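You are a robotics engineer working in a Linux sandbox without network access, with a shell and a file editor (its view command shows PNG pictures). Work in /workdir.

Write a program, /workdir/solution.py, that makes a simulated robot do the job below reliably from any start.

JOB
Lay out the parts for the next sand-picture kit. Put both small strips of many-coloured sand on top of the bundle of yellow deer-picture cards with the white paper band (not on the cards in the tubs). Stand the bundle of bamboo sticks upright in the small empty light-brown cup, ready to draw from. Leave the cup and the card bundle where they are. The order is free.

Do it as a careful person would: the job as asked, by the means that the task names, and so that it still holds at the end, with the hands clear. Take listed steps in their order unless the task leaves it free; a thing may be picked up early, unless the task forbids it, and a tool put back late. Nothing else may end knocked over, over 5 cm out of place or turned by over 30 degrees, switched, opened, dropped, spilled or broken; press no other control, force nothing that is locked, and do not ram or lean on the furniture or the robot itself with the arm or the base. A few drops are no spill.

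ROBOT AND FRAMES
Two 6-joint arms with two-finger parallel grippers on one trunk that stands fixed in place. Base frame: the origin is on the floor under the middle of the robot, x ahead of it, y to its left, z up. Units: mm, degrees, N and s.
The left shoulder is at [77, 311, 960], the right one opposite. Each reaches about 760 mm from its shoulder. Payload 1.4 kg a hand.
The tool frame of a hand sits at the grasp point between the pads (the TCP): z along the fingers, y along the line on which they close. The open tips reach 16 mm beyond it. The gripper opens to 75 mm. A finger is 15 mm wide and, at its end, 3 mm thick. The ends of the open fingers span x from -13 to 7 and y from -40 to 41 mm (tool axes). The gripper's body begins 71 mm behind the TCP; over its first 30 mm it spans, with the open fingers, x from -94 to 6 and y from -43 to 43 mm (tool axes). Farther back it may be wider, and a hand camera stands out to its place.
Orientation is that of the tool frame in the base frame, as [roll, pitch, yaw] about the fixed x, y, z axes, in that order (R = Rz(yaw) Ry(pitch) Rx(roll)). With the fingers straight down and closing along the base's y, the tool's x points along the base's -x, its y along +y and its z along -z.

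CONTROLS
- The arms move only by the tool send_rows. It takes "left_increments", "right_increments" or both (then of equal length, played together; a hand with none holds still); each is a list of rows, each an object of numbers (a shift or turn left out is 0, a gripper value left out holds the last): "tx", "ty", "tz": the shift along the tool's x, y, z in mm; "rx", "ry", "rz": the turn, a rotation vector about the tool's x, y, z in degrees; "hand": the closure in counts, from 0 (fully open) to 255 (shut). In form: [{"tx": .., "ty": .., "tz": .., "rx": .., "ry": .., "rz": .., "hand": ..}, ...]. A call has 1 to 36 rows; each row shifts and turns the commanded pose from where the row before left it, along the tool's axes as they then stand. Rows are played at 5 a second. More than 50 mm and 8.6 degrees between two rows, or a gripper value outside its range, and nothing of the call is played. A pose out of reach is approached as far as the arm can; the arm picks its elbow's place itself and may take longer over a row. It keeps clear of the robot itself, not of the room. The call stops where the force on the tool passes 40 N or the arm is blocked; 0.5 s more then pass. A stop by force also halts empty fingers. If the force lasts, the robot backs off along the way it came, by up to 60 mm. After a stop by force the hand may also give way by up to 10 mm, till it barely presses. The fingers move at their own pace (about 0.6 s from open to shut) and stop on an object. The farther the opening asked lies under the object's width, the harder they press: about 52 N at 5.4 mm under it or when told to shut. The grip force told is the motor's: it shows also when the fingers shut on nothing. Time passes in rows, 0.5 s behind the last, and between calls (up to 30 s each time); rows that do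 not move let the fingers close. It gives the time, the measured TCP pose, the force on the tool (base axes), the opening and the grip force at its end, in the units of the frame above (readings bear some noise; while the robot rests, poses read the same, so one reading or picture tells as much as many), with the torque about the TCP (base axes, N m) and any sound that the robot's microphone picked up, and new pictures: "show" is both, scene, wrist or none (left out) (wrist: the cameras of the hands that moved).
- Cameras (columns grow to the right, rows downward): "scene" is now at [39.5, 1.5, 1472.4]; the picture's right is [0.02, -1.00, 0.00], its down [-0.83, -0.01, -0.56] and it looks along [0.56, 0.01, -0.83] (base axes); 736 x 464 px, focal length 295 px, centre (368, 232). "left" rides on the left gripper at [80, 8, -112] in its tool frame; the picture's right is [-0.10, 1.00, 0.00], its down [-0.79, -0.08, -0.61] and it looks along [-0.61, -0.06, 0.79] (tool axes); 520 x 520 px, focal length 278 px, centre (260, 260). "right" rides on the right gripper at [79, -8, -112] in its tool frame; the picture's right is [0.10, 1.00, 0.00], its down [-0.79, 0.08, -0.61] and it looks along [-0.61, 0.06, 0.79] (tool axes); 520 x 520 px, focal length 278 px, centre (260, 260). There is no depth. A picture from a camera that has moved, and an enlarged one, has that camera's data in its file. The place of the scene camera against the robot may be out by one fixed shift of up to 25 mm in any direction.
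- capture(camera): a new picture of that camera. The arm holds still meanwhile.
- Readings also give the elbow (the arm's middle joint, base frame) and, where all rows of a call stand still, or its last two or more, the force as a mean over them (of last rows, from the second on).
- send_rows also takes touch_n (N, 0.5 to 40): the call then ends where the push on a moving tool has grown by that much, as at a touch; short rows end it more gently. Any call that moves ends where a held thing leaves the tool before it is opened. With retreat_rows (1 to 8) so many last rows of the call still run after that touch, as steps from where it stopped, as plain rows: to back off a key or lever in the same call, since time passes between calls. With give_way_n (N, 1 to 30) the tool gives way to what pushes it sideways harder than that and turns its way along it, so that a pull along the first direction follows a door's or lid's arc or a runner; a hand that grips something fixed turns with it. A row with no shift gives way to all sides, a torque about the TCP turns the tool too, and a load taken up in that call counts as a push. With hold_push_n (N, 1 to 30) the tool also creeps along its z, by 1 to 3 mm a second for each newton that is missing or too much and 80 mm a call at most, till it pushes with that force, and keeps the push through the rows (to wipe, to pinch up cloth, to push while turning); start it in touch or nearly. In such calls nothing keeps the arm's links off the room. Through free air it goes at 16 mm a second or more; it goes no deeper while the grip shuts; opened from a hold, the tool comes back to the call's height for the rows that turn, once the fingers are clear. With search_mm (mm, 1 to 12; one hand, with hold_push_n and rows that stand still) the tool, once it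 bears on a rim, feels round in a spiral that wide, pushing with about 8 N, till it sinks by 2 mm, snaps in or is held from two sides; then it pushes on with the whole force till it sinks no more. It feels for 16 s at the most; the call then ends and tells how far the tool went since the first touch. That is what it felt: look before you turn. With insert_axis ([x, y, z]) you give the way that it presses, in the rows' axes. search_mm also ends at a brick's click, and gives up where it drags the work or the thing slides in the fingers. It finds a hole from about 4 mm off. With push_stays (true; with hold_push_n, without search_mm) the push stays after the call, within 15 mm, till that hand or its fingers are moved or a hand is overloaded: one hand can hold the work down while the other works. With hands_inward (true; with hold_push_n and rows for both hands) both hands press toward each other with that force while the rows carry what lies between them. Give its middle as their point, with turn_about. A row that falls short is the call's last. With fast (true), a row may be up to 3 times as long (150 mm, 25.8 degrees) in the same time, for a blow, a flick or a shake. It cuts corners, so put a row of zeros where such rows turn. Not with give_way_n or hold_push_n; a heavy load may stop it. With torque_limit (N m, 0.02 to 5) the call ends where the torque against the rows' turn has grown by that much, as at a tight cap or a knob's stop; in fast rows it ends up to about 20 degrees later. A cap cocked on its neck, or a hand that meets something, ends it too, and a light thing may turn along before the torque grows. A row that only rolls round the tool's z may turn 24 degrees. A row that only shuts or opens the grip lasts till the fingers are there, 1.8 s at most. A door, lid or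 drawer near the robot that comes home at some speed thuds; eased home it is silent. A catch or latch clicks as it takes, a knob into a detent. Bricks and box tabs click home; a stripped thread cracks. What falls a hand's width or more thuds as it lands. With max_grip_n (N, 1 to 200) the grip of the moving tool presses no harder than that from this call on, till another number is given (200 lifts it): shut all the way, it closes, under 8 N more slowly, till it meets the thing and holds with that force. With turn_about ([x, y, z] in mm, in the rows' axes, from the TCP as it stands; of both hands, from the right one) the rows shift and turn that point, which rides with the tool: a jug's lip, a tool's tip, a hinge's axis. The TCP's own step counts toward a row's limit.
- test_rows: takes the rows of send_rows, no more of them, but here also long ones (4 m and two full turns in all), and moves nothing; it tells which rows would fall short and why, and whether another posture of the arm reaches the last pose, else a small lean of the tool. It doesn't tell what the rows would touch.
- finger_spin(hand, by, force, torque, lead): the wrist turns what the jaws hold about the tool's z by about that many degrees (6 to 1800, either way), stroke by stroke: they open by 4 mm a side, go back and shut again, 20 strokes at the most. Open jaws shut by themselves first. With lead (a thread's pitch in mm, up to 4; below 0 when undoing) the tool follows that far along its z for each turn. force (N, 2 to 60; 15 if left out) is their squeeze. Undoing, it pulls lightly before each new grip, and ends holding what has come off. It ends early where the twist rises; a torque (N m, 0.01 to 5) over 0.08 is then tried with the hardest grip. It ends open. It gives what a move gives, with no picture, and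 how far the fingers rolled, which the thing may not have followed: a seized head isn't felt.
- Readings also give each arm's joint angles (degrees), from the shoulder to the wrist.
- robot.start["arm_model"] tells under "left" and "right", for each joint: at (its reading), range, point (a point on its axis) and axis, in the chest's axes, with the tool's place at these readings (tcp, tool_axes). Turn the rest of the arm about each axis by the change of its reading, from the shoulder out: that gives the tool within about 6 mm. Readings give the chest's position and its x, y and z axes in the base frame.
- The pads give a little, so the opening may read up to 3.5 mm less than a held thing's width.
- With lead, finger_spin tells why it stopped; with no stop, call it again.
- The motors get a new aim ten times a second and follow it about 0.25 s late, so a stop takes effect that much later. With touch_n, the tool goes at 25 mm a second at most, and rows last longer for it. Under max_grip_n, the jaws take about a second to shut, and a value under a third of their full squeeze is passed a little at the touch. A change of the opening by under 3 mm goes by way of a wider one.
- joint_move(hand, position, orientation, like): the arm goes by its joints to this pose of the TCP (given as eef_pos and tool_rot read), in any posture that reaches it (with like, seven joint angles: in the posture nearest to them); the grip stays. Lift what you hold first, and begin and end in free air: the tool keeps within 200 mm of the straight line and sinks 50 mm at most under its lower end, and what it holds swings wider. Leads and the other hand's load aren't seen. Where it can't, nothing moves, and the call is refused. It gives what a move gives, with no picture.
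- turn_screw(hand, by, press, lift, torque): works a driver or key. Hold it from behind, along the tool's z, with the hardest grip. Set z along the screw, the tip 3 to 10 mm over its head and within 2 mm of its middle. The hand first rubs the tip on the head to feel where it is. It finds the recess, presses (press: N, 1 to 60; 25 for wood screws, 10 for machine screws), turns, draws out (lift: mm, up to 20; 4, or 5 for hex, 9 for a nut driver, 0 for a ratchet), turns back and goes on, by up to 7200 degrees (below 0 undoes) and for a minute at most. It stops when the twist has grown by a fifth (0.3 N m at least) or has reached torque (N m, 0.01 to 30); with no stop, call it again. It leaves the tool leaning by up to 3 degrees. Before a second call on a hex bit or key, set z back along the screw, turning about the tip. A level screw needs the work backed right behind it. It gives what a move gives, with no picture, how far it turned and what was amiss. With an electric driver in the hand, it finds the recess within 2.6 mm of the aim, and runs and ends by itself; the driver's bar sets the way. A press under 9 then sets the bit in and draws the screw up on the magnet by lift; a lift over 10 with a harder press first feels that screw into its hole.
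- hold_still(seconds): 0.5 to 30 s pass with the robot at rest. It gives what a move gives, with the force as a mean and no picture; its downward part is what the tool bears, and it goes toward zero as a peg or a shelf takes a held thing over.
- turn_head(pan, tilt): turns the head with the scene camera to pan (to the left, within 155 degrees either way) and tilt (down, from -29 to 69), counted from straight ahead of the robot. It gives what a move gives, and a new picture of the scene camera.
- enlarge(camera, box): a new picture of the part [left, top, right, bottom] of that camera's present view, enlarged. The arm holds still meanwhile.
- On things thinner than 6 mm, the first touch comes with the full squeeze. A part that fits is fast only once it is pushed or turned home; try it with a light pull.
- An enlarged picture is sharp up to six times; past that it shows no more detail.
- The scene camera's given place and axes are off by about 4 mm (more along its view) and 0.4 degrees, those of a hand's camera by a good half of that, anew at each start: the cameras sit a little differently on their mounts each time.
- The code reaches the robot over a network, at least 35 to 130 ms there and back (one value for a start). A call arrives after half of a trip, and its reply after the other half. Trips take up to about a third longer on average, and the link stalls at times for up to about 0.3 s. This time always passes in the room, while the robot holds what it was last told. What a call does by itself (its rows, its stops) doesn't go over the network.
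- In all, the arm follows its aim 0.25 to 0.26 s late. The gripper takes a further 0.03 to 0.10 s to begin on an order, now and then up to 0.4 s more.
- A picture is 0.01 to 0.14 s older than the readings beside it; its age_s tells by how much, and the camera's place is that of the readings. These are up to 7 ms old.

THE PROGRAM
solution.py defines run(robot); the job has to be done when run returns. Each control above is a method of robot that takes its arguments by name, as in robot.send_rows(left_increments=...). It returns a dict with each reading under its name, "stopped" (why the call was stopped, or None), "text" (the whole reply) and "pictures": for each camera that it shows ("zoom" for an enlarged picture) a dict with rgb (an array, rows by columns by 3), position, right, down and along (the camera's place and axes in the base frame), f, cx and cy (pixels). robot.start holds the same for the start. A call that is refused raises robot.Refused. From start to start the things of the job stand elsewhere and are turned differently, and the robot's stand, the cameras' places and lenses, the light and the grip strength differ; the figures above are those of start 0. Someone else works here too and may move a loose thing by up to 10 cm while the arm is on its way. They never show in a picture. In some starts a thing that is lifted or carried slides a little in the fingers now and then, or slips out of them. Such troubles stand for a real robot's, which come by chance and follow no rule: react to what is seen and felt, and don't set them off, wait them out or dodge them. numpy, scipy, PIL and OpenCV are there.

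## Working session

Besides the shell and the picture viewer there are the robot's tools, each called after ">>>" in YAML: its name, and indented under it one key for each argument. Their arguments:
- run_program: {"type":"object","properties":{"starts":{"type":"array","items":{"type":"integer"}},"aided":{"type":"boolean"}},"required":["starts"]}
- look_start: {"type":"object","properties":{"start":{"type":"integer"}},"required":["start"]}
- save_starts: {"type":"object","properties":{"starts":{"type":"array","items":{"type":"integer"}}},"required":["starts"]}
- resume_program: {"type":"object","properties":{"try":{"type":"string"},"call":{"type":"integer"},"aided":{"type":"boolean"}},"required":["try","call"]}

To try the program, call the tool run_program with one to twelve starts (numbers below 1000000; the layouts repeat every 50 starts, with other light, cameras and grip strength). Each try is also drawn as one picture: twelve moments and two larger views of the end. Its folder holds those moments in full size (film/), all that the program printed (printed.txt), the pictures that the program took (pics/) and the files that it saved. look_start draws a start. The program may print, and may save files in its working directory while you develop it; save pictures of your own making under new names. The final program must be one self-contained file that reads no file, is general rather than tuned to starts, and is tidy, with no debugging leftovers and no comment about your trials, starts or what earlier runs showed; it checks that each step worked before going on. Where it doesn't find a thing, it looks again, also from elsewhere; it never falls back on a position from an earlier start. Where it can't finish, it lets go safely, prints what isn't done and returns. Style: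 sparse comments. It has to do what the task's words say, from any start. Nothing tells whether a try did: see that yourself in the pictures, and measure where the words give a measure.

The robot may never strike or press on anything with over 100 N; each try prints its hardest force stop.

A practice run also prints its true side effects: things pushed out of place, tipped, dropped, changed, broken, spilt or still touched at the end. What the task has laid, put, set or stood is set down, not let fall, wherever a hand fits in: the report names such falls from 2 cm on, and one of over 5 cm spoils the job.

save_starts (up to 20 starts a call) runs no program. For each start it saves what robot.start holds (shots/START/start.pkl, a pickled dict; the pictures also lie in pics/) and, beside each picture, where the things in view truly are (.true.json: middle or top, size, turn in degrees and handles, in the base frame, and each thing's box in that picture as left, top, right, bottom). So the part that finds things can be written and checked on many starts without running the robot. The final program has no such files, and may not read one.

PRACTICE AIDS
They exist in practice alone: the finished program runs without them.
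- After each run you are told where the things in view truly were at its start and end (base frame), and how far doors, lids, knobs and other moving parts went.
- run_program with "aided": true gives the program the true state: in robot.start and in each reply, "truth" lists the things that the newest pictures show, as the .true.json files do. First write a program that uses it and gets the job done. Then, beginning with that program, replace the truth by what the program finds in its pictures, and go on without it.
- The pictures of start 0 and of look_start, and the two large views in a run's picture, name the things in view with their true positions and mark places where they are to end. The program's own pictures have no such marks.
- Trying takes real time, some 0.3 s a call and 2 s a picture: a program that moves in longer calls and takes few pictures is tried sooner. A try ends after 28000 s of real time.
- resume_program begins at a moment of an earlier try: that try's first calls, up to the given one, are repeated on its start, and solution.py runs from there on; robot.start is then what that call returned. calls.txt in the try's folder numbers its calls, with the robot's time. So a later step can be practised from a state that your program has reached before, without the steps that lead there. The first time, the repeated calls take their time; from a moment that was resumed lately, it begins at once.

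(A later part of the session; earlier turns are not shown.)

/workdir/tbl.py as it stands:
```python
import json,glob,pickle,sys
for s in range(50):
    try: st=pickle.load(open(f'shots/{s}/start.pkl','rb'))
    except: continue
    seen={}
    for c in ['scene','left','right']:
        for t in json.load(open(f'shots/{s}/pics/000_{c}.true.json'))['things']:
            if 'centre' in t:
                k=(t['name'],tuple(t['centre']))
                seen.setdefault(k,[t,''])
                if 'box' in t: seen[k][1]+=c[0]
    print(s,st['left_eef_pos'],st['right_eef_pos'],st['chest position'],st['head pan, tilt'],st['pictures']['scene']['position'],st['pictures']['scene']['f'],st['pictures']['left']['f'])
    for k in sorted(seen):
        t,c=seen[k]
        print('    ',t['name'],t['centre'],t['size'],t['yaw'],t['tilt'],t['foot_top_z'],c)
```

```bash
cd /workdir; cat shots/2/pics/000_scene.true.json; echo; sed -i "s/t\['size'\],t\['yaw'\],t\['tilt'\],t\['foot_top_z'\],c/{a:b for a,b in t.items() if a not in ('name','centre','box')},c/" tbl.py; python3 tbl.py | sed "s/'//g; s/foot_top_z/ft/; s/\.0//g"
```

```text
{"time_s": 0.0, "things": [{"name": "sand strip", "centre": [467.0, 140.0, 763.0], "size": [54.0, 23.0, 6.0], "yaw": 112.0, "tilt": 0, "foot_top_z": [760.0, 766.0], "box": [224, 311, 245, 329]}, {"name": "card bundle", "centre": [443.0, -87.0, 770.0], "size": [118.0, 77.0, 20.0], "yaw": 12.0, "tilt": 0, "foot_top_z": [760.0, 780.0], "box": [301, 266, 353, 320]}, {"name": "sand strip", "centre": [568.0, -22.0, 763.0], "size": [54.0, 23.0, 6.0], "yaw": 55.0, "tilt": 0, "foot_top_z": [760.0, 766.0], "box": [279, 260, 299, 268]}, {"name": "stick bundle", "centre": [389.0, -360.0, 792.0], "size": [31.0, 31.0, 64.0], "yaw": 161.0, "tilt": 0, "foot_top_z": [760.0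, 824.0], "box": [426, 255, 440, 276]}, {"name": "stick cup", "top": [347.0, -202.0, 764.0], "size": [27.0, 27.0], "yaw": -162.0}, {"name": "stick cup", "centre": [347.0, -202.0, 784.0], "size": [45.0, 44.0, 48.0], "yaw": -162.0, "tilt": 0, "foot_top_z": [760.0, 808.0], "box": [376, 291, 395, 316]}, {"name": "green mat", "centre": [548.0, 436.0, 761.0], "corners": [[623.0, 285.0, 761.0], [614.0, 585.0, 761.0], [473.0, 585.0, 761.0], [482.0, 284.0, 761.0]], "top_z": 769.0, "box": [23, 289, 170, 391]}, {"name": "small usb plug", "centre": [396.0, 727.0, 763.0], "size": [27.0, 11.0, 6.0], "yaw": -30.0, "tilt": 0, "foot_top_z": [760.0, 766.0]}]}
0 [260.6, 467.4, 978.2] [304.8, -143.6, 983.7] [-0, 0, 960] [1, 56.2] [  39.5    1.5 1472.4] 294.9 277.5
     card bundle [438, 96, 770] {size: [118, 77, 20], yaw: -102, tilt: 0, ft: [760, 780]} slr
     sand strip [612, 49, 763] {size: [54, 23, 6], yaw: -66, tilt: 0, ft: [760, 766]} sl
     sand strip [635, 292, 763] {size: [54, 23, 6], yaw: -120, tilt: 0, ft: [760, 766]} sr
     stick bundle [409, -224, 792] {size: [31, 31, 64], yaw: 177, tilt: 0, ft: [760, 824]} sr
     stick cup [535, -171, 784] {size: [45, 44, 48], yaw: -93, tilt: 0, ft: [760, 808]} r
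1 [252.7, 299.9, 1027.9] [270.3, 42.8, 982] [-0.1, 0.1, 960] [30.5, 54.5] [  29.6   44.5 1474.8] 311.4 277.5
     card bundle [201, 279, 770] {size: [118, 77, 20], yaw: 17, tilt: 0, ft: [760, 780]} slr
     sand strip [291, 474, 763] {size: [54, 23, 6], yaw: 8, tilt: 0, ft: [760, 766]} sl
     sand strip [343, 374, 763] {size: [54, 23, 6], yaw: 36, tilt: 0, ft: [760, 766]} slr
     stick bundle [363, 35, 792] {size: [31, 31, 64], yaw: 89, tilt: 0, ft: [760, 824]} slr
     stick cup [442, 162, 784] {size: [45, 44, 48], yaw: 27, tilt: 0, ft: [760, 808]} slr
2 [294, 411, 976.5] [327.2, -220.5, 980.5] [0.2, -0, 960] [-24.4, 50.6] [  38.8  -38.5 1481.1] 316.3 277.5
     card bundle [443, -87, 770] {size: [118, 77, 20], yaw: 12, tilt: 0, ft: [760, 780]} slr
     green mat [548, 436, 761] {corners: [[623, 285, 761], [614, 585, 761], [473, 585, 761], [482, 284, 761]], top_z: 769} slr
     sand strip [467, 140, 763] {size: [54, 23, 6], yaw: 112, tilt: 0, ft: [760, 766]} slr
     sand strip [568, -22, 763] {size: [54, 23, 6], yaw: 55, tilt: 0, ft: [760, 766]} sl
     small usb plug [396, 727, 763] {size: [27, 11, 6], yaw: -30, tilt: 0, ft: [760, 766]} l
     stick bundle [389, -360, 792] {size: [31, 31, 64], yaw: 161, tilt: 0, ft: [760, 824]} sr
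     stick cup [347, -202, 784] {size: [45, 44, 48], yaw: -162, tilt: 0, ft: [760, 808]} sr
3 [266.3, 459.3, 979.3] [299.6, -144.9, 980.1] [-0.1, -0.1, 960] [-12.9, 56.3] [  37.1  -19.  1472.1] 378.1 277.5
     card bundle [419, 42, 770] {size: [118, 77, 20], yaw: 78, tilt: 0, ft: [760, 780]} slr
     green mat [648, 436, 761] {corners: [[723, 285, 761], [714, 585, 761], [573, 585, 761], [582, 284, 761]], top_z: 769} slr
     sand strip [489, 190, 763] {size: [54, 23, 6], yaw: -90, tilt: 0, ft: [760, 766]} slr
     sand strip [598, 109, 763] {size: [54, 23, 6], yaw: 13, tilt: 0, ft: [760, 766]} sl
     small usb plug [496, 727, 763] {size: [27, 11, 6], yaw: -30, tilt: 0, ft: [760, 766]} l
     stick bundle [445, -250, 792] {size: [31, 31, 64], yaw: 174, tilt: 0, ft: [760, 824]} s
     stick cup [485, -140, 784] {size: [45, 44, 48], yaw: -175, tilt: 0, ft: [760, 808]} sr
     top stock drawer [540, -170, 614] {handles: [[290, -170, 628]], moves: slides, axis: [-1, 0, 0], now: 0, shut_open: [0, 475]} sr
4 [265.8, 454.7, 977.3] [294.2, -157.1, 980.2] [-0, -0.1, 960.1] [6.4, 60.2] [  32.8    8.9 1466.5] 366.7 277.5
     card bundle [313, 40, 770] {size: [118, 77, 20], yaw: -132, tilt: 0, ft: [760, 780]} slr
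     green mat [548, 536, 761] {corners: [[623, 385, 761], [614, 685, 761], [473, 685, 761], [482, 384, 761]], top_z: 769} sl
     sand strip [506, 349, 763] {size: [54, 23, 6], yaw: 132, tilt: 0, ft: [760, 766]} sl
     sand strip [628, -29, 763] {size: [54, 23, 6], yaw: 118, tilt: 0, ft: [760, 766]} slr
     stick bundle [458, -287, 792] {size: [31, 31, 64], yaw: 160, tilt: 0, ft: [760, 824]} r
     stick cup [378, -144, 784] {size: [45, 44, 48], yaw: 97, tilt: 0, ft: [760, 808]} sr
5 [311.4, 328.6, 1020] [271.7, 5.8, 980.8] [0, 0, 960] [35.4, 56.7] [  23.    49.1 1471.6] 339.1 277.5
     card bundle [161, 431, 770] {size: [118, 77, 20], yaw: -21, tilt: 0, ft: [760, 780]} sl
     sand strip [223, 544, 763] {size: [54, 23, 6], yaw: 25, tilt: 0, ft: [760, 766]} l
     sand strip [320, 424, 763] {size: [54, 23, 6], yaw: 76, tilt: 0, ft: [760, 766]} sl
     stick bundle [469, -26, 792] {size: [31, 31, 64], yaw: 75, tilt: 0, ft: [760, 824]} lr
     stick cup [260, 206, 784] {size: [45, 44, 48], yaw: -170, tilt: 0, ft: [760, 808]} slr
     top stock drawer [467, 226, 614] {handles: [[290, 49, 628]], moves: slides, axis: [-0.71, -0.71, 0], now: 0, shut_open: [0, 475]} sr
6 [269.2, 456.4, 979.3] [304.4, -134.1, 980.5] [0.1, -0, 960] [-5.2, 66.1] [  23.6   -6.3 1458.9] 322.4 277.5
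     card bundle [374, 63, 770] {size: [118, 77, 20], yaw: -100, tilt: 0, ft: [760, 780]} slr
     green mat [548, 436, 761] {corners: [[623, 285, 761], [614, 585, 761], [473, 585, 761], [482, 284, 761]], top_z: 769} slr
     sand strip [534, 130, 763] {size: [54, 23, 6], yaw: 41, tilt: 0, ft: [760, 766]} slr
     sand strip [634, 51, 763] {size: [54, 23, 6], yaw: 21, tilt: 0, ft: [760, 766]} sl
     small usb plug [396, 727, 763] {size: [27, 11, 6], yaw: -30, tilt: 0, ft: [760, 766]} l
     stick bundle [362, -209, 792] {size: [31, 31, 64], yaw: 149, tilt: 0, ft: [760, 824]} sr
     stick cup [362, -112, 784] {size: [45, 44, 48], yaw: 108, tilt: 0, ft: [760, 808]} sr
7 [320, 99.3, 980.7] [295.5, -153.6, 980.1] [0.2, -0.1, 960.1] [-24.3, 53.6] [  35.2  -36.6 1476.3] 315.5 277.5
     card bundle [410, 42, 770] {size: [118, 77, 20], yaw: 159, tilt: 0, ft: [760, 780]} slr
     sand strip [519, -7, 763] {size: [54, 23, 6], yaw: -1, tilt: 0, ft: [760, 766]} sl
     sand strip [669, 97, 763] {size: [54, 23, 6], yaw: 150, tilt: 0, ft: [760, 766]} sl
     stick bundle [441, -228, 792] {size: [31, 31, 64], yaw: 65, tilt: 0, ft: [760, 824]} slr
     stick cup [499, -122, 784] {size: [45, 44, 48], yaw: 19, tilt: 0, ft: [760, 808]} slr
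     top stock drawer [490, -170, 614] {handles: [[240, -170, 628]], moves: slides, axis: [-1, 0, 0], now: 0, shut_open: [0, 475]} slr
8 [290.2, 421.9, 977.3] [338, -249.7, 1005.6] [0.1, 0.1, 960] [-17.3, 64] [  24.1  -21.8 1461.4] 344.9 277.5
     card bundle [333, 93, 770] {size: [118, 77, 20], yaw: -113, tilt: 0, ft: [760, 780]} slr
     green mat [548, 436, 761] {corners: [[623, 285, 761], [614, 585, 761], [473, 585, 761], [482, 284, 761]], top_z: 769} slr
     sand strip [481, -93, 763] {size: [54, 23, 6], yaw: -143, tilt: 0, ft: [760, 766]} sr
     sand strip [567, 135, 763] {size: [54, 23, 6], yaw: -54, tilt: 0, ft: [760, 766]} slr
     small usb plug [396, 727, 763] {size: [27, 11, 6], yaw: -30, tilt: 0, ft: [760, 766]} l
     stick bundle [331, -376, 792] {size: [31, 31, 64], yaw: 167, tilt: 0, ft: [760, 824]} sr
     stick cup [307, -156, 784] {size: [45, 44, 48], yaw: 11, tilt: 0, ft: [760, 808]} sr
9 [261.7, 73, 979.9] [300, -144.8, 980.4] [-0.2, 0.1, 960.2] [-16, 67.5] [  19.   -18.6 1457.2] 352 277.5
     card bundle [277, 24, 770] {size: [118, 77, 20], yaw: -88, tilt: 0, ft: [760, 780]} slr
     sand strip [460, 211, 763] {size: [54, 23, 6], yaw: 177, tilt: 0, ft: [760, 766]} lr
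     sand strip [469, -50, 763] {size: [54, 23, 6], yaw: 47, tilt: 0, ft: [760, 766]} slr
     stick bundle [366, -277, 792] {size: [31, 31, 64], yaw: -92, tilt: 0, ft: [760, 824]} slr
     stick cup [339, -121, 784] {size: [45, 44, 48], yaw: -96, tilt: 0, ft: [760, 808]} slr
     top stock drawer [440, -170, 614] {handles: [[190, -170, 628]], moves: slides, axis: [-1, 0, 0], now: 0, shut_open: [0, 475]} l
10 [263.2, 464.3, 979.5] [307.9, -130.9, 980.8] [0, 0, 959.8] [7.8, 62.7] [  28.9   10.2 1463.2] 295.4 277.5
     card bundle [392, 94, 770] {size: [118, 77, 20], yaw: 140, tilt: 0, ft: [760, 780]} slr
     green mat [548, 436, 761] {corners: [[623, 285, 761], [614, 585, 761], [473, 585, 761], [482, 284, 761]], top_z: 769} slr
     sand strip [525, 253, 763] {size: [54, 23, 6], yaw: -102, tilt: 0, ft: [760, 766]} sr
     sand strip [620, -49, 763] {size: [54, 23, 6], yaw: 10, tilt: 0, ft: [760, 766]} slr
     small usb plug [396, 727, 763] {size: [27, 11, 6], yaw: -30, tilt: 0, ft: [760, 766]} l
     stick bundle [334, -199, 792] {size: [31, 31, 64], yaw: -171, tilt: 0, ft: [760, 824]} sr
     stick cup [346, -93, 784] {size: [45, 44, 48], yaw: -109, tilt: 0, ft: [760, 808]} sr
11 [324.4, 223.6, 980.3] [265.9, -62.3, 980] [0, 0.1, 959.9] [-6.8, 68.8] [  19.    -7.8 1455.7] 282.6 277.5
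     card bundle [376, 141, 770] {size: [118, 77, 20], yaw: 65, tilt: 0, ft: [760, 780]} slr
     sand strip [431, 290, 763] {size: [54, 23, 6], yaw: -90, tilt: 0, ft: [760, 766]} slr
     sand strip [461, 140, 763] {size: [54, 23, 6], yaw: -90, tilt: 0, ft: [760, 766]} slr
     stick bundle [385, -267, 792] {size: [31, 31, 64], yaw: -51, tilt: 0, ft: [760, 824]} sr
     stick cup [476, -9, 784] {size: [45, 44, 48], yaw: -96, tilt: 0, ft: [760, 808]} lr
12 [303.4, 136.5, 980.8] [308.5, -128.5, 980.1] [-0.1, -0.1, 960] [0.5, 68.8] [1.9400e+01 5000e-01 1.4558e+03] 296 277.5
     card bundle [255, 133, 770] {size: [118, 77, 20], yaw: 103, tilt: 0, ft: [760, 780]} slr
     green mat [548, 436, 761] {corners: [[623, 285, 761], [614, 585, 761], [473, 585, 761], [482, 284, 761]], top_z: 769} slr
     sand strip [332, 190, 763] {size: [54, 23, 6], yaw: -90, tilt: 0, ft: [760, 766]} slr
     sand strip [482, 79, 763] {size: [54, 23, 6], yaw: -92, tilt: 0, ft: [760, 766]} slr
     stick bundle [394, -224, 792] {size: [31, 31, 64], yaw: 152, tilt: 0, ft: [760, 824]} sr
     stick cup [348, -118, 784] {size: [45, 44, 48], yaw: 40, tilt: 0, ft: [760, 808]} slr
13 [276.9, 440.9, 1001.8] [333, -210.8, 980.3] [-0.2, 0, 960.1] [-21.9, 66.2] [  18.7  -26.  1458.7] 288.3 277.5
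     card bundle [270, 93, 770] {size: [118, 77, 20], yaw: 51, tilt: 0, ft: [760, 780]} slr
     green mat [548, 436, 761] {corners: [[623, 285, 761], [614, 585, 761], [473, 585, 761], [482, 284, 761]], top_z: 769} slr
     sand strip [475, 118, 763] {size: [54, 23, 6], yaw: -39, tilt: 0, ft: [760, 766]} slr
     sand strip [566, -70, 763] {size: [54, 23, 6], yaw: 111, tilt: 0, ft: [760, 766]} sr
     small usb plug [396, 727, 763] {size: [27, 11, 6], yaw: -30, tilt: 0, ft: [760, 766]} sl
     stick bundle [447, -206, 792] {size: [31, 31, 64], yaw: -42, tilt: 0, ft: [760, 824]} sr
     stick cup [364, -147, 784] {size: [45, 44, 48], yaw: -96, tilt: 0, ft: [760, 808]} sr
14 [289, 421.2, 978.6] [337.4, -204.1, 980.8] [0.1, -0, 960] [1.4, 57.8] [  37.     2.  1469.9] 304.5 277.5
     card bundle [389, -31, 770] {size: [118, 77, 20], yaw: -116, tilt: 0, ft: [760, 780]} sr
     green mat [598, 436, 761] {corners: [[673, 285, 761], [664, 585, 761], [523, 585, 761], [532, 284, 761]], top_z: 769} slr
     sand strip [641, 153, 763] {size: [54, 23, 6], yaw: 154, tilt: 0, ft: [760, 766]} sr
     sand strip [647, 61, 763] {size: [54, 23, 6], yaw: -74, tilt: 0, ft: [760, 766]} s
     small usb plug [446, 727, 763] {size: [27, 11, 6], yaw: -30, tilt: 0, ft: [760, 766]} l
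     stick bundle [423, -409, 792] {size: [31, 31, 64], yaw: 71, tilt: 0, ft: [760, 824]} r
     stick cup [459, -266, 784] {size: [45, 44, 48], yaw: 160, tilt: 0, ft: [760, 808]} sr
     top stock drawer [490, -170, 614] {handles: [[240, -170, 628]], moves: slides, axis: [-1, 0, 0], now: 0, shut_open: [0, 475]} s
15 [298.6, 397.8, 978.8] [312.7, -236.9, 980.4] [0.1, -0.1, 959.9] [-9.3, 61.6] [  30.3  -12.5 1464.7] 288.2 277.5
     card bundle [351, 4, 770] {size: [118, 77, 20], yaw: -169, tilt: 0, ft: [760, 780]} slr
     green mat [548, 436, 761] {corners: [[623, 285, 761], [614, 585, 761], [473, 585, 761], [482, 284, 761]], top_z: 769} sl
     sand strip [595, -66, 763] {size: [54, 23, 6], yaw: -60, tilt: 0, ft: [760, 766]} sl
     sand strip [644, 120, 763] {size: [54, 23, 6], yaw: 108, tilt: 0, ft: [760, 766]} sr
     small usb plug [396, 727, 763] {size: [27, 11, 6], yaw: -30, tilt: 0, ft: [760, 766]} s
     stick bundle [379, -489, 792] {size: [31, 31, 64], yaw: -135, tilt: 0, ft: [760, 824]} sr
     stick cup [420, -284, 784] {size: [45, 44, 48], yaw: -53, tilt: 0, ft: [760, 808]} sr
16 [254.5, 474.8, 1021.2] [308.9, -136.9, 984] [-0.1, -0.2, 960.1] [-13.2, 68.5] [  18.1  -15.  1456. ] 290.1 277.5
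     card bundle [442, 194, 770] {size: [118, 77, 20], yaw: 11, tilt: 0, ft: [760, 780]} slr
     sand strip [563, 243, 763] {size: [54, 23, 6], yaw: 106, tilt: 0, ft: [760, 766]} sr
     sand strip [597, 62, 763] {size: [54, 23, 6], yaw: -93, tilt: 0, ft: [760, 766]} sl
     stick bundle [422, -244, 792] {size: [31, 31, 64], yaw: 26, tilt: 0, ft: [760, 824]} sr
     stick cup [492, -123, 784] {size: [45, 44, 48], yaw: 107, tilt: 0, ft: [760, 808]} sr
     top stock drawer [540, -70, 614] {handles: [[290, -70, 628]], moves: slides, axis: [-1, 0, 0], now: 0, shut_open: [0, 475]} slr
17 [253.9, 469.2, 1008.3] [315.3, -110.9, 980.6] [0, 0, 960.1] [-13.2, 61.3] [  29.7  -17.8 1465. ] 352.9 277.5
     card bundle [399, 257, 770] {size: [118, 77, 20], yaw: 174, tilt: 0, ft: [760, 780]} slr
     sand strip [625, 285, 763] {size: [54, 23, 6], yaw: 75, tilt: 0, ft: [760, 766]} slr
     sand strip [674, 2, 763] {size: [54, 23, 6], yaw: -35, tilt: 0, ft: [760, 766]} sr
     stick bundle [451, -321, 792] {size: [31, 31, 64], yaw: 30, tilt: 0, ft: [760, 824]} sr
     stick cup [509, -111, 784] {size: [45, 44, 48], yaw: -170, tilt: 0, ft: [760, 808]} r
18 [315.7, 102.9, 981.3] [328.6, -218.4, 980] [0, -0.2, 959.8] [-5.3, 54.5] [  41.4   -8.1 1474.9] 363.1 277.5
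     card bundle [390, 90, 770] {size: [118, 77, 20], yaw: 107, tilt: 0, ft: [760, 780]} slr
     sand strip [504, 37, 763] {size: [54, 23, 6], yaw: 5, tilt: 0, ft: [760, 766]} slr
     sand strip [548, -107, 763] {size: [54, 23, 6], yaw: 18, tilt: 0, ft: [760, 766]} slr
     stick bundle [392, -257, 792] {size: [31, 31, 64], yaw: 45, tilt: 0, ft: [760, 824]} slr
     stick cup [419, -157, 784] {size: [45, 44, 48], yaw: -76, tilt: 0, ft: [760, 808]} slr
19 [288.7, 423, 976.6] [281.5, -178.4, 1026.3] [0, 0.1, 960.1] [-9.3, 68.8] [  18.6  -10.5 1455.7] 282.3 277.5
     card bundle [333, 125, 770] {size: [118, 77, 20], yaw: 93, tilt: 0, ft: [760, 780]} slr
     green mat [598, 386, 761] {corners: [[673, 235, 761], [664, 535, 761], [523, 535, 761], [532, 234, 761]], top_z: 769} slr
     sand strip [505, 72, 763] {size: [54, 23, 6], yaw: 22, tilt: 0, ft: [760, 766]} slr
     sand strip [551, -57, 763] {size: [54, 23, 6], yaw: 91, tilt: 0, ft: [760, 766]} slr
     small usb plug [446, 677, 763] {size: [27, 11, 6], yaw: -30, tilt: 0, ft: [760, 766]} l
     stick bundle [422, -391, 792] {size: [31, 31, 64], yaw: 169, tilt: 0, ft: [760, 824]} sr
     stick cup [465, -173, 784] {size: [45, 44, 48], yaw: 132, tilt: 0, ft: [760, 808]} sr
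20 [303.8, 394.8, 978.3] [312.9, -239.5, 980.4] [0, -0.1, 960.1] [-10.7, 65.7] [  23.4  -13.1 1459.4] 277.3 277.5
     card bundle [344, -80, 770] {size: [118, 77, 20], yaw: 104, tilt: 0, ft: [760, 780]} sr
     green mat [598, 436, 761] {corners: [[673, 285, 761], [664, 585, 761], [523, 585, 761], [532, 284, 761]], top_z: 769} slr
     sand strip [515, -178, 763] {size: [54, 23, 6], yaw: -23, tilt: 0, ft: [760, 766]} sr
     sand strip [684, 34, 763] {size: [54, 23, 6], yaw: 149, tilt: 0, ft: [760, 766]} s
     small usb plug [446, 727, 763] {size: [27, 11, 6], yaw: -30, tilt: 0, ft: [760, 766]} sl
     stick bundle [482, -323, 792] {size: [31, 31, 64], yaw: 148, tilt: 0, ft: [760, 824]} sr
     stick cup [443, -246, 784] {size: [45, 44, 48], yaw: 67, tilt: 0, ft: [760, 808]} sr
     top stock drawer [490, -170, 614] {handles: [[240, -170, 628]], moves: slides, axis: [-1, 0, 0], now: 0, shut_open: [0, 475]} sr
21 [302.6, 387.9, 979] [330.7, -336.4, 980.5] [0, -0.1, 960] [-18.8, 52.4] [  39.9  -29.3 1478.1] 321.5 277.5
     card bundle [394, -103, 770] {size: [118, 77, 20], yaw: 154, tilt: 0, ft: [760, 780]} sr
     green mat [548, 436, 761] {corners: [[623, 285, 761], [614, 585, 761], [473, 585, 761], [482, 284, 761]], top_z: 769} sl
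     olive towel [645, -550, 781] {corners: [[715, -465, 782], [594, -417, 763], [606, -646, 763], [724, -621, 780]], top_z: 828} sr
     sand strip [549, 60, 763] {size: [54, 23, 6], yaw: 168, tilt: 0, ft: [760, 766]} slr
     sand strip [642, -141, 763] {size: [54, 23, 6], yaw: 41, tilt: 0, ft: [760, 766]} sl
     stick bundle [377, -362, 792] {size: [31, 31, 64], yaw: -19, tilt: 0, ft: [760, 824]} sr
     stick cup [440, -283, 784] {size: [45, 44, 48], yaw: -62, tilt: 0, ft: [760, 808]} sr
22 [295.8, 408.3, 979.2] [329.1, -216.2, 980.3] [-0, -0, 959.7] [-6.1, 58.5] [  35.6   -8.7 1469. ] 312.5 277.5
     card bundle [381, -60, 770] {size: [118, 77, 20], yaw: -96, tilt: 0, ft: [760, 780]} sr
     green mat [548, 436, 761] {corners: [[623, 285, 761], [614, 585, 761], [473, 585, 761], [482, 284, 761]], top_z: 769} slr
     sand strip [622, 98, 763] {size: [54, 23, 6], yaw: 120, tilt: 0, ft: [760, 766]} sr
     sand strip [654, 6, 763] {size: [54, 23, 6], yaw: -89, tilt: 0, ft: [760, 766]} sl
     small usb plug [396, 727, 763] {size: [27, 11, 6], yaw: -30, tilt: 0, ft: [760, 766]} sl
     stick bundle [357, -450, 792] {size: [31, 31, 64], yaw: 94, tilt: 0, ft: [760, 824]} sr
     stick cup [389, -203, 784] {size: [45, 44, 48], yaw: 164, tilt: 0, ft: [760, 808]} sr
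23 [267.8, 452.9, 978.7] [252.9, -104.7, 1024] [-0.1, 0.1, 960] [-16.4, 49.6] [  44.5  -26.7 1482.8] 281.3 277.5
     card bundle [452, 43, 770] {size: [118, 77, 20], yaw: -28, tilt: 0, ft: [760, 780]} slr
     green mat [598, 386, 761] {corners: [[673, 235, 761], [664, 535, 761], [523, 535, 761], [532, 234, 761]], top_z: 769} slr
     sand strip [581, 75, 763] {size: [54, 23, 6], yaw: 39, tilt: 0, ft: [760, 766]} sr
     sand strip [667, 157, 763] {size: [54, 23, 6], yaw: 73, tilt: 0, ft: [760, 766]} s
     small usb plug [446, 677, 763] {size: [27, 11, 6], yaw: -30, tilt: 0, ft: [760, 766]} sl
     stick bundle [489, -174, 792] {size: [31, 31, 64], yaw: -138, tilt: 0, ft: [760, 824]} r
     stick cup [384, -203, 784] {size: [45, 44, 48], yaw: -60, tilt: 0, ft: [760, 808]} r
24 [310.9, 117.8, 980.8] [303.3, -146.5, 983.7] [-0.2, 0.1, 959.9] [-3.1, 62.4] [  29.9   -4.1 1463.5] 304.1 277.5
     card bundle [274, 69, 770] {size: [118, 77, 20], yaw: 13, tilt: 0, ft: [760, 780]} slr
     sand strip [338, 190, 763] {size: [54, 23, 6], yaw: -90, tilt: 0, ft: [760, 766]} slr
     sand strip [462, 111, 763] {size: [54, 23, 6], yaw: -22, tilt: 0, ft: [760, 766]} lr
     stick bundle [215, -228, 792] {size: [31, 31, 64], yaw: -136, tilt: 0, ft: [760, 824]} sr
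     stick cup [327, -148, 784] {size: [45, 44, 48], yaw: -149, tilt: 0, ft: [760, 808]} slr
25 [268.9, 458, 1003.7] [309.9, -121.7, 980.6] [0, -0, 959.8] [-14.4, 60.2] [  31.   -19.8 1466.6] 308.8 277.5
     card bundle [243, 124, 770] {size: [118, 77, 20], yaw: -155, tilt: 0, ft: [760, 780]} slr
     green mat [548, 436, 761] {corners: [[623, 285, 761], [614, 585, 761], [473, 585, 761], [482, 284, 761]], top_z: 769} slr
     sand strip [465, 104, 763] {size: [54, 23, 6], yaw: -19, tilt: 0, ft: [760, 766]} slr
     sand strip [471, -16, 763] {size: [54, 23, 6], yaw: 34, tilt: 0, ft: [760, 766]} slr
     small usb plug [396, 727, 763] {size: [27, 11, 6], yaw: -30, tilt: 0, ft: [760, 766]} sl
     stick bundle [446, -185, 792] {size: [31, 31, 64], yaw: -32, tilt: 0, ft: [760, 824]} sr
     stick cup [250, -89, 784] {size: [45, 44, 48], yaw: 140, tilt: 0, ft: [760, 808]} sr
26 [258.3, 465.2, 977.5] [303.1, -139.6, 981.1] [-0.1, -0.1, 960.1] [-0.7, 49.8] [ 4.8100e+01 -1.2000e+00  1.4824e+03] 299.9 277.5
     card bundle [379, 33, 770] {size: [118, 77, 20], yaw: -62, tilt: 0, ft: [760, 780]} slr
     green mat [362, 413, 761] {corners: [[522, 359, 761], [303, 565, 761], [203, 465, 761], [423, 259, 761]], top_z: 769} sl
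     sand strip [454, 239, 763] {size: [54, 23, 6], yaw: 29, tilt: 0, ft: [760, 766]} sr
     sand strip [607, 155, 763] {size: [54, 23, 6], yaw: 83, tilt: 0, ft: [760, 766]} s
     stick bundle [539, -250, 792] {size: [31, 31, 64], yaw: 145, tilt: 0, ft: [760, 824]} r
     stick cup [624, -140, 784] {size: [45, 44, 48], yaw: 21, tilt: 0, ft: [760, 808]} slr
27 [243, 483.7, 979.2] [315.9, -105.6, 980.6] [0.1, 0.1, 960.1] [14.1, 53.9] [  40.    21.5 1475.8] 289.3 277.5
     card bundle [331, 176, 770] {size: [118, 77, 20], yaw: 112, tilt: 0, ft: [760, 780]} slr
     sand strip [437, 290, 763] {size: [54, 23, 6], yaw: -90, tilt: 0, ft: [760, 766]} sr
     sand strip [569, 100, 763] {size: [54, 23, 6], yaw: -5, tilt: 0, ft: [760, 766]} sl
     stick bundle [409, -238, 792] {size: [31, 31, 64], yaw: 21, tilt: 0, ft: [760, 824]} sr
     stick cup [456, -87, 784] {size: [45, 44, 48], yaw: 92, tilt: 0, ft: [760, 808]} sr
     top stock drawer [540, -70, 614] {handles: [[290, -70, 628]], moves: slides, axis: [-1, 0, 0], now: 0, shut_open: [0, 475]} slr
28 [251, 477, 978.8] [312.9, -114.2, 980.7] [-0.1, -0, 960] [5.5, 66.6] [  22.8    6.7 1458.3] 284 277.5
     card bundle [253, 77, 770] {size: [118, 77, 20], yaw: 128, tilt: 0, ft: [760, 780]} sr
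     green mat [548, 436, 761] {corners: [[623, 285, 761], [614, 585, 761], [473, 585, 761], [482, 284, 761]], top_z: 769} slr
     sand strip [510, 238, 763] {size: [54, 23, 6], yaw: 26, tilt: 0, ft: [760, 766]} slr
     sand strip [517, 124, 763] {size: [54, 23, 6], yaw: -114, tilt: 0, ft: [760, 766]} slr
     small usb plug [396, 727, 763] {size: [27, 11, 6], yaw: -30, tilt: 0, ft: [760, 766]} sl
     stick bundle [420, -223, 792] {size: [31, 31, 64], yaw: 3, tilt: 0, ft: [760, 824]} r
     stick cup [352, -69, 784] {size: [45, 44, 48], yaw: -49, tilt: 0, ft: [760, 808]} sr
29 [249.7, 473.2, 1023.1] [307.5, -128.2, 980.8] [0, 0.1, 959.9] [22.7, 67.6] [  16.2   26.1 1457.1] 340.9 277.5
     card bundle [288, 54, 770] {size: [118, 77, 20], yaw: 85, tilt: 0, ft: [760, 780]} slr
     green mat [598, 486, 761] {corners: [[673, 335, 761], [664, 635, 761], [523, 635, 761], [532, 334, 761]], top_z: 769} slr
     sand strip [521, 171, 763] {size: [54, 23, 6], yaw: 12, tilt: 0, ft: [760, 766]} slr
     sand strip [585, 103, 763] {size: [54, 23, 6], yaw: 59, tilt: 0, ft: [760, 766]} sl
     small usb plug [446, 777, 763] {size: [27, 11, 6], yaw: -30, tilt: 0, ft: [760, 766]} sl
     stick bundle [448, -153, 792] {size: [31, 31, 64], yaw: -79, tilt: 0, ft: [760, 824]} sr
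     stick cup [481, -19, 784] {size: [45, 44, 48], yaw: 100, tilt: 0, ft: [760, 808]} slr
     top stock drawer [490, -120, 614] {handles: [[240, -120, 628]], moves: slides, axis: [-1, 0, 0], now: 0, shut_open: [0, 475]} sr
```

```bash
cd /workdir; mkdir -p v; cat > mont.py <<'E'
import pickle,cv2,numpy as np
ims=[pickle.load(open(f'shots/{s}/start.pkl','rb'))['pictures']['scene']['rgb'] for s in [1,2,3,5,9,26]]
m=np.vstack([np.hstack(ims[i:i+2]) for i in range(0,6,2)])
cv2.imwrite('v/m.png',m[...,::-1])
E
python3 mont.py
```

```text
(no output)
```

View /workdir/v/m.png

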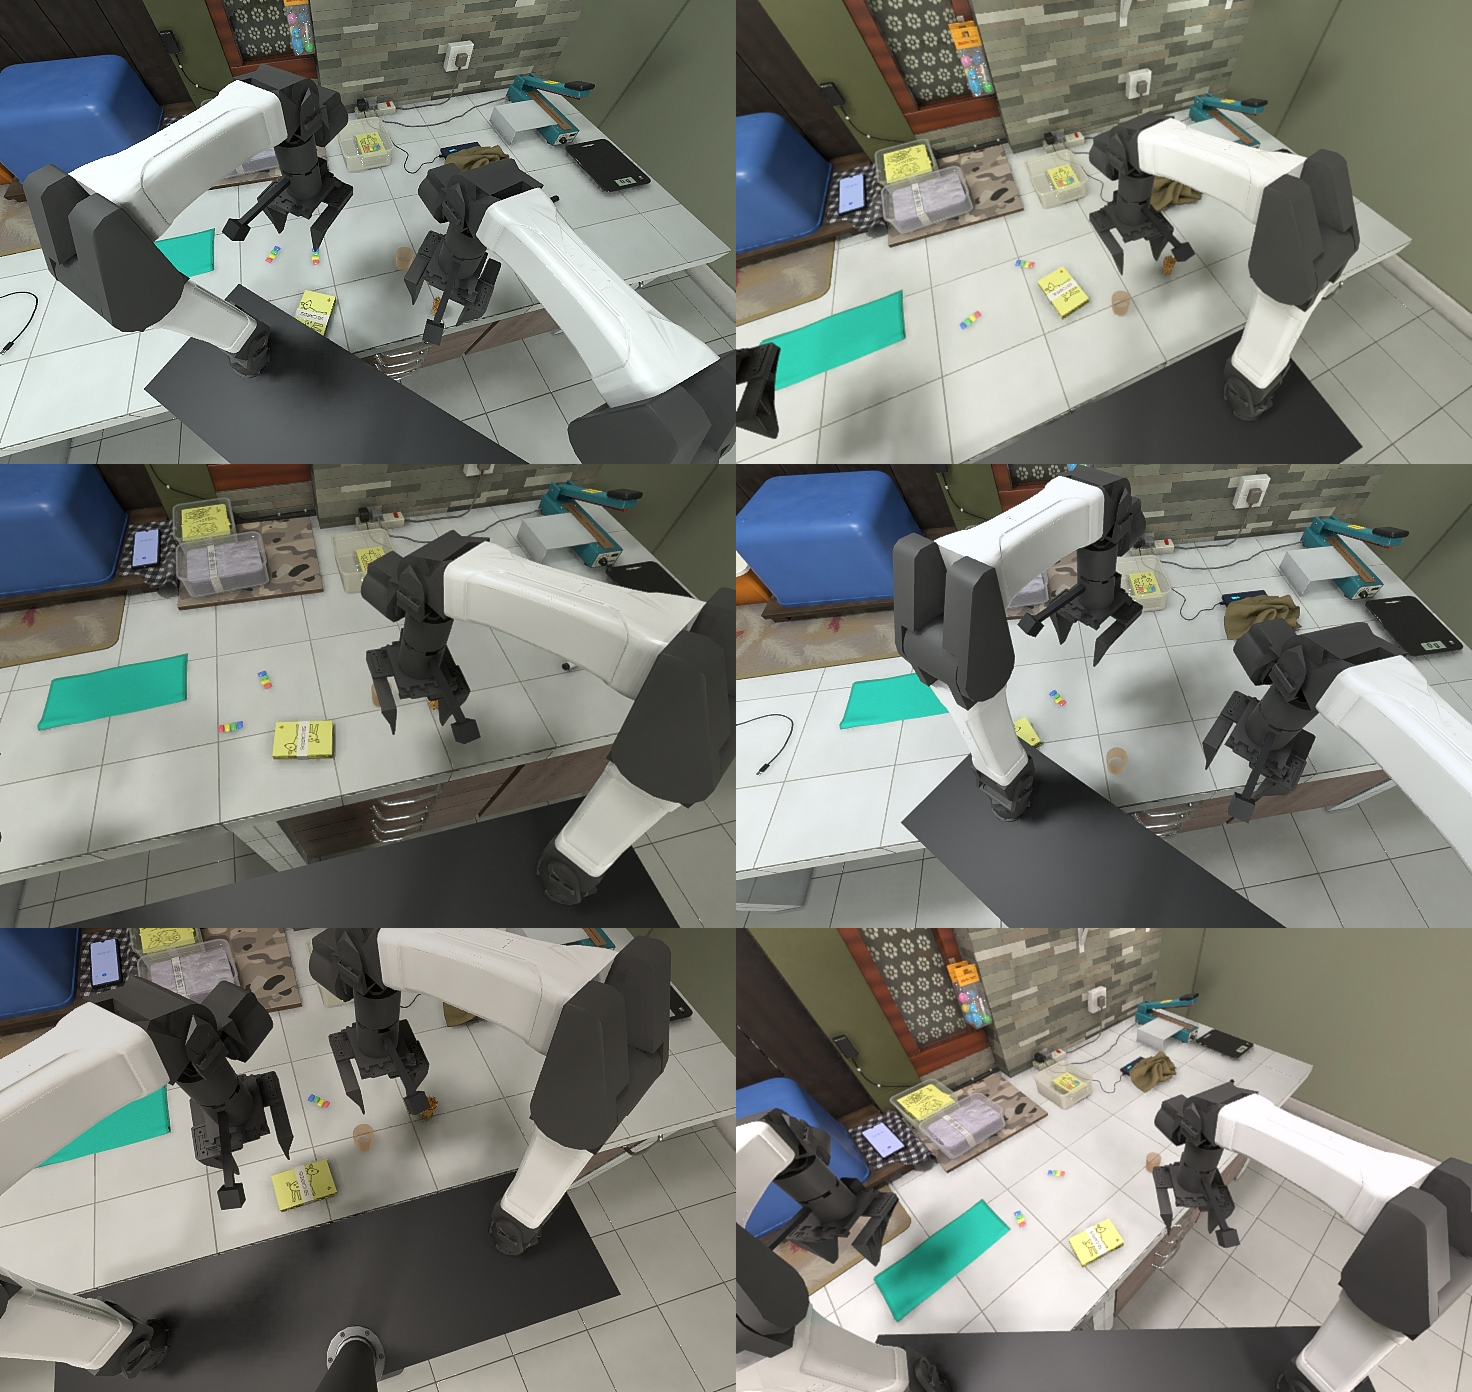

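```bash
cd /workdir; cat > base.py <<'E'
import numpy as np, cv2, pickle
from scipy.spatial.transform import Rotation as Rot
LOG=[]
def down(yaw):
    return Rot.from_euler('xyz',[180,0,yaw+180],degrees=True).as_matrix()
class Bot:
    def __init__(s,robot):
        s.r=robot; s.last=robot.start; s.truth={}; s.note(robot.start,'start')
    def note(s,rep,tag):
        if 'left_eef_pos' in rep: s.last=rep
        LOG.append((tag,rep))
        return rep
    def pose(s,h):
        return np.array(s.last[h+'_eef_pos']),Rot.from_euler('xyz',s.last[h+'_tool_rot'],degrees=True).as_matrix()
    def rows(s,h,p1,R1,step=35,rstep=8,grip=None):
        p0,R0=s.pose(h)
        rv=Rot.from_matrix(R0.T@R1).as_rotvec()
        n=int(max(1,np.ceil(np.linalg.norm(p1-p0)/step),np.ceil(np.degrees(np.linalg.norm(rv))/rstep)))
        out=[]
        for i in range(n):
            Ri=R0@Rot.from_rotvec(rv*i/n).as_matrix()
            t=Ri.T@(p1-p0)/n; r=np.degrees(rv)/n
            d=dict(tx=t[0],ty=t[1],tz=t[2],rx=r[0],ry=r[1],rz=r[2])
            d={k:float(v) for k,v in d.items()}
            if grip is not None: d['hand']=grip
            out.append(d)
        return out
    def move(s,h,p1,R1,tag='',step=35,grip=None,**kw):
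        p1=np.array(p1,float)
        rows=s.rows(h,p1,R1,step=step,grip=grip)
        rep=s.note(s.r.send_rows(**{h+'_increments':rows},**kw),tag)
        p,R=s.pose(h)
        print(tag,h,'t',rep['clock'],'tgt',p1.round(1),'err',(p-p1).round(1),np.degrees(Rot.from_matrix(R@R1.T).as_rotvec()).round(1),'F',rep[h+'_ft_force'],'q',rep[h+'_joint angles'],rep['stopped'])
        return rep
def dump():
    pickle.dump(LOG,open('log.pkl','wb'))
E
cat > e1.py <<'E'
def run(robot):
    b=Bot(robot)
    print(robot.start.keys())
    T=robot.start['truth']; print(T)
    rep=b.note(robot.send_rows(right_increments=[{}]),'zero'); print(rep['text']); print(rep.keys())
    rep=b.note(robot.send_rows(right_increments=[{}]),'zero'); print(rep['right_eef_pos'])
    b.move('left',[150,520,1000],down(70),'parkL')
    b.move('right',[260,-420,1000],down(-35),'parkR')
    b.move('right',[150,-520,1000],down(-70),'parkR')
    rep=b.note(robot.turn_head(pan=0,tilt=56),'head'); print(rep['text'])
    T=rep['truth']; T=T['things'] if isinstance(T,dict) else T
    for t in T:
        if 'box' in t and t['name'] in('sand strip','card bundle','stick bundle','stick cup'):
            x0,y0,x1,y1=t['box']; cx,cy=(x0+x1)/2,(y0+y1)/2
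            rep=b.note(robot.enlarge(camera='scene',box=[int(cx-50),int(cy-40),int(cx+50),int(cy+40)]),'zoom')
    print(rep['text'],rep.keys(),{k:v for k,v in rep['pictures']['zoom'].items() if k!='rgb'},rep['pictures']['zoom']['rgb'].shape)
    g=lambda n:[np.array(t['centre']) for t in T if t['name']==n and 'centre' in t]
    for name,zs in (('stick bundle',[960,900,860]),('stick cup',[960,900,860])):
        c=g(name)[0]; yaw=np.degrees(np.arctan2(c[1]+300,c[0]-60))
        for z in zs:
            b.move('right',[c[0],c[1],z],down(yaw),name)
            b.move('right',[c[0],c[1],z],down(yaw),name,show='wrist')
        b.move('right',[c[0],c[1],960],down(yaw),name)
    b.move('right',[260,-420,1000],down(-35),'parkR')
    b.move('left',[320,320,1000],down(0),'unparkL')
    for c in g('sand strip')+g('card bundle'):
        yaw=np.degrees(np.arctan2(c[1]-300,c[0]-60))
        for z in [920,860,810]:
            b.move('left',[c[0],c[1],z],down(yaw),'s')
            b.move('left',[c[0],c[1],z],down(yaw),'s',show='wrist')
        b.move('left',[c[0],c[1],920],down(yaw),'s')
    dump()
E
cat base.py e1.py > solution.py
```

```text
(no output)
```

>>> run_program:
  starts: [0]
  aided: true

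```text
start 0: the program crashed; ended at 10 s after 6 calls; force stops 0; side effects: none; picture: runs/003_start0/film.png
truly, at the start (base frame, mm): sand strip middle [635.0, 292.0, 763.0], turned -120.0 degrees; card bundle middle [438.0, 96.0, 770.0], turned -102.0 degrees; sand strip middle [612.0, 49.0, 763.0], turned -66.0 degrees; stick bundle middle [409.0, -224.0, 792.0], turned 177.0 degrees; stick cup top [535.0, -171.0, 764.0], turned -93.0 degrees; stick cup middle [535.0, -171.0, 784.0], turned -93.0 degrees
truly, at the end (base frame, mm): sand strip middle [635.0, 292.0, 763.0], turned -120.0 degrees; card bundle middle [438.0, 96.0, 770.0], turned -102.0 degrees; sand strip middle [612.0, 49.0, 763.0], turned -66.0 degrees; stick bundle middle [409.0, -224.0, 792.0], turned 177.0 degrees; stick cup top [535.0, -171.0, 764.0], turned -93.0 degrees
g: 75.1
right_grip_force: 0.0
right_joint angles: [28.5, 11.2, 0.0, 91.2, 76.4, 90.0, 28.5]
right_elbow: [119.6, -263.3, 1219.6]
right joints allow a turn about the tool's z of: [90.0, -150.0]
chest position: [-0.0, 0.0, 960.0]
chest axes: [[1.0, 0.0, 0.0], [0.0, 1.0, 0.0], [0.0, 0.0, 1.0]]
head pan, tilt: [1.0, 56.2]
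dict_keys(['stopped', 'text', 'clock', 'left_eef_pos', 'left_tool_rot', 'left_ft_force', 'left_mean force', 'left_wrist_torque', 'left_opening', 'left_grip_force', 'left_joint angles', 'left_elbow', 'right_eef_pos', 'right_tool_rot', 'right_ft_force', 'right_mean force', 'right_wrist_torque', 'right_opening', 'right_grip_force', 'right_joint angles', 'right_elbow', "right joints allow a turn about the tool's z of", 'chest position', 'chest axes', 'head pan, tilt', 'truth', 'pictures'])
[304.9, -143.6, 983.7]
parkL left t 4.1 tgt [ 150.  520. 1000.] err [-2.  -0.8 -3.2] [ 0.1  0.1 -0.4] F [-0.9, -0.8, -1.0] q [-68.3, 1.8, 0.0, 99.0, 79.2, 90.1, 1.3] None
parkR right t 6.7 tgt [ 260. -420. 1000.] err [-3.8  2.7 -2.6] [-0.2  0.1  0.1] F [-0.9, 0.3, -2.2] q [-31.4, 0.1, 0.0, 100.4, 79.4, 90.2, 3.5] None
parkR right t 8.3 tgt [ 150. -520. 1000.] err [ 2.5 -0.9  0.4] [-0.   0.  -0.2] F [-0.1, 3.8, -1.8] q [-67.7, 2.6, 0.0, 97.3, 80.1, 90.0, 2.4] None
clock: 9.5
left_eef_pos: [148.0, 519.4, 997.0]
left_tool_rot: [179.8, 0.1, -110.4]
left_ft_force: [-0.9, -1.0, -0.4]
left_wrist_torque: [0.06, -0.01, -0.02]
left_opening: 74.8
left_grip_force: 0.1
left_joint angles: [-68.3, 1.8, 0.0, 98.9, 79.2, 90.2, 1.3]
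left_elbow: [68.4, 324.9, 1225.5]
right_eef_pos: [152.5, -520.5, 1000.6]
right_tool_rot: [180.0, -0.1, 109.9]
right_ft_force: [-1.4, 2.8, -3.5]
right_wrist_torque: [-0.08, -0.01, -0.04]
right_opening: 75.1
right_grip_force: 0.0
right_joint angles: [-67.7, 2.6, 0.0, 97.3, 80.3, 90.0, 2.4]
right_elbow: [73.3, -328.6, 1224.1]
chest position: [-0.0, 0.0, 960.0]
chest axes: [[1.0, 0.0, 0.0], [0.0, 1.0, 0.0], [0.0, 0.0, 1.0]]
head pan, tilt: [0.0, 56.0]
Traceback (most recent call last):
  File "solution.py", line 52, in run
    print(rep['text'],rep.keys(),{k:v for k,v in rep['pictures']['zoom'].items() if k!='rgb'},rep['pictures']['zoom']['rgb'].shape)
                                                 ~~~~~~~~~~~~~~~^^^^^^^^
KeyError: 'zoom'
```

```bash
cd /workdir; ls -R runs/003_start0 | head -40; head -c 3500 runs/003_start0/printed.txt; cat runs/003_start0/calls.txt | cut -c1-200
```

```text
runs/003_start0:
calls.txt
film
film.png
pics
printed.txt
solution.py

runs/003_start0/film:
00_0s.png
01_0s.png
02_7s.png
03_7s.png
04_7s.png
05_7s.png
06_9s.png
07_9s.png
08_9s.png
09_9s.png
10_10s.png
11_10s.png

runs/003_start0/pics:
000_left.json
000_left.png
000_right.json
000_right.png
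000_scene.json
000_scene.png
007_scene.json
007_scene.png
dict_keys(['stopped', 'text', 'clock', 'left_eef_pos', 'left_tool_rot', 'left_ft_force', 'left_wrist_torque', 'left_opening', 'left_grip_force', 'left_joint angles', 'left_elbow', 'right_eef_pos', 'right_tool_rot', 'right_ft_force', 'right_wrist_torque', 'right_opening', 'right_grip_force', 'right_joint angles', 'right_elbow', 'chest position', 'chest axes', 'head pan, tilt', 'truth', 'pictures', 'arm_model'])
[{'name': 'sand strip', 'centre': [635.0, 292.0, 763.0], 'size': [54.0, 23.0, 6.0], 'yaw': -120.0, 'tilt': 0, 'foot_top_z': [760.0, 766.0]}, {'name': 'card bundle', 'centre': [438.0, 96.0, 770.0], 'size': [118.0, 77.0, 20.0], 'yaw': -102.0, 'tilt': 0, 'foot_top_z': [760.0, 780.0]}, {'name': 'sand strip', 'centre': [612.0, 49.0, 763.0], 'size': [54.0, 23.0, 6.0], 'yaw': -66.0, 'tilt': 0, 'foot_top_z': [760.0, 766.0]}, {'name': 'stick bundle', 'centre': [409.0, -224.0, 792.0], 'size': [31.0, 31.0, 64.0], 'yaw': 177.0, 'tilt': 0, 'foot_top_z': [760.0, 824.0]}, {'name': 'stick cup', 'top': [535.0, -171.0, 764.0], 'size': [27.0, 27.0], 'yaw': -93.0}, {'name': 'stick cup', 'centre': [535.0, -171.0, 784.0], 'size': [45.0, 44.0, 48.0], 'yaw': -93.0, 'tilt': 0, 'foot_top_z': [760.0, 808.0]}]
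clock: 0.9
left_eef_pos: [260.5, 467.4, 978.2]
left_tool_rot: [179.2, -0.1, -179.7]
left_ft_force: [0.1, -0.3, 0.2]
left_mean force: [0.16, 0.33, 0.37]
left_wrist_torque: [0.04, -0.01, -0.02]
left_opening: 74.8
left_grip_force: 0.0
left_joint angles: [-34.0, 4.9, 0.0, 99.8, 74.9, 90.7, -33.7]
left_elbow: [95.6, 323.7, 1222.8]
right_eef_pos: [304.9, -143.6, 983.7]
right_tool_rot: [179.5, 1.1, -180.0]
right_ft_force: [0.2, -0.6, -0.8]
right_mean force: [0.09, -0.28, 0.01]
right_wrist_torque: [0.01, -0.01, 0.02]
right_opening: 75.1
right_grip_force: 0.0
right_joint angles: [28.5, 11.2, 0.0, 91.2, 76.4, 90.0, 28.5]
right_elbow: [119.6, -263.3, 1219.6]
right joints allow a turn about the tool's z of: [90.0, -150.0]
chest position: [-0.0, 0.0, 960.0]
chest axes: [[1.0, 0.0, 0.0], [0.0, 1.0, 0.0], [0.0, 0.0, 1.0]]
head pan, tilt: [1.0, 56.2]
dict_keys(['stopped', 'text', 'clock', 'left_eef_pos', 'left_tool_rot', 'left_ft_force', 'left_mean force', 'left_wrist_torque', 'left_opening', 'left_grip_force', 'left_joint angles', 'left_elbow', 'right_eef_pos', 'right_tool_rot', 'right_ft_force', 'right_mean force', 'right_wrist_torque', 'right_opening', 'right_grip_force', 'right_joint angles', 'right_elbow', "right joints allow a turn about the tool's z of", 'chest position', 'chest axes', 'head pan, tilt', 'truth', 'pictures'])
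[304.9, -143.6, 983.7]
parkL left t 4.1 tgt [ 150.  520. 1000.] err [-2.  -0.8 -3.2] [ 0.1  0.1 -0.4] F [-0.9, -0.8, -1.0] q [-68.3, 1.8, 0.0, 99.0, 79.2, 90.1, 1.3] None
parkR right t 6.7 tgt [ 260. -420. 1000.] err [-3.8  2.7 -2.6] [-0.2  0.1  0.1] F [-0.9, 0.3, -2.2] q [-31.4, 0.1, 0.0, 100.4, 79.4, 90.2, 3.5] None
parkR right t 8.3 tgt [ 150. -520. 1000.] err [ 2.5 -0.9  0.4] [-0.   0.  -0.2] F [-0.1, 3.8, -1.8] q [-67.7, 2.6, 0.0, 97.3, 80.1, 90.0, 2.4] None
clock: 9.5
left_eef_pos: [148.0, 519.4, 997.0]
left_tool_rot: [179.8, 0.1, -110.4]
left_ft_force: [-0.9, -1.0, -0.4]
left_wrist_torque: [0.06, -0.01, -0.02]
left_opening: 74.8
left_grip_force: 0.1
left_joint angles: [-68.3, 1.8, 0.0, 98.9, 79.2, 90.2, 1.3]
left_elbow: [68.4, 324.9, 1225.5]
right_eef_pos: [152.5, -520.5, 1000.6]
right_tool_rot: [180.0, -0.1, 109.9]
right_ft_force: [-1.4, 2.8, -3.5]
right_wrist_torque: [-0.08, -0.01, -0.04]
right_opening: 75.1
right_grip_force: 0.0
r1 0.9 s send_rows
2 1.7 s send_rows
3 4.1 s send_rows
4 6.7 s send_rows
5 8.3 s send_rows
6 9.5 s turn_head
```

```bash
cd /workdir; cat >> base.py <<'E'
def project(c,p):
    d=np.asarray(p,float)-c['position']; z=d@c['along']
    return np.stack([c['cx']+c['f']*(d@c['right'])/z,c['cy']+c['f']*(d@c['down'])/z],-1)
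E
python3 - <<'E'
s=open('/workdir/e1.py').read()
a=s.index("    print(robot.start.keys())"); b=s.index("    b.move('left',[150")
s=s[:a]+s[b:]
s=s.replace("; print(rep['text'])","; cam=rep['pictures']['scene']")
s=s.replace("if 'box' in t and","if 'centre' in t and").replace("x0,y0,x1,y1=t['box']; cx,cy=(x0+x1)/2,(y0+y1)/2","cx,cy=project(cam,t['centre'])")
s=s.replace("print(rep['text'],rep.keys(),","print(rep['text'][-300:],len(rep.keys()),")
open('/workdir/e1.py','w').write(s)
E
cat base.py e1.py > solution.py
```

```text
(no output)
```

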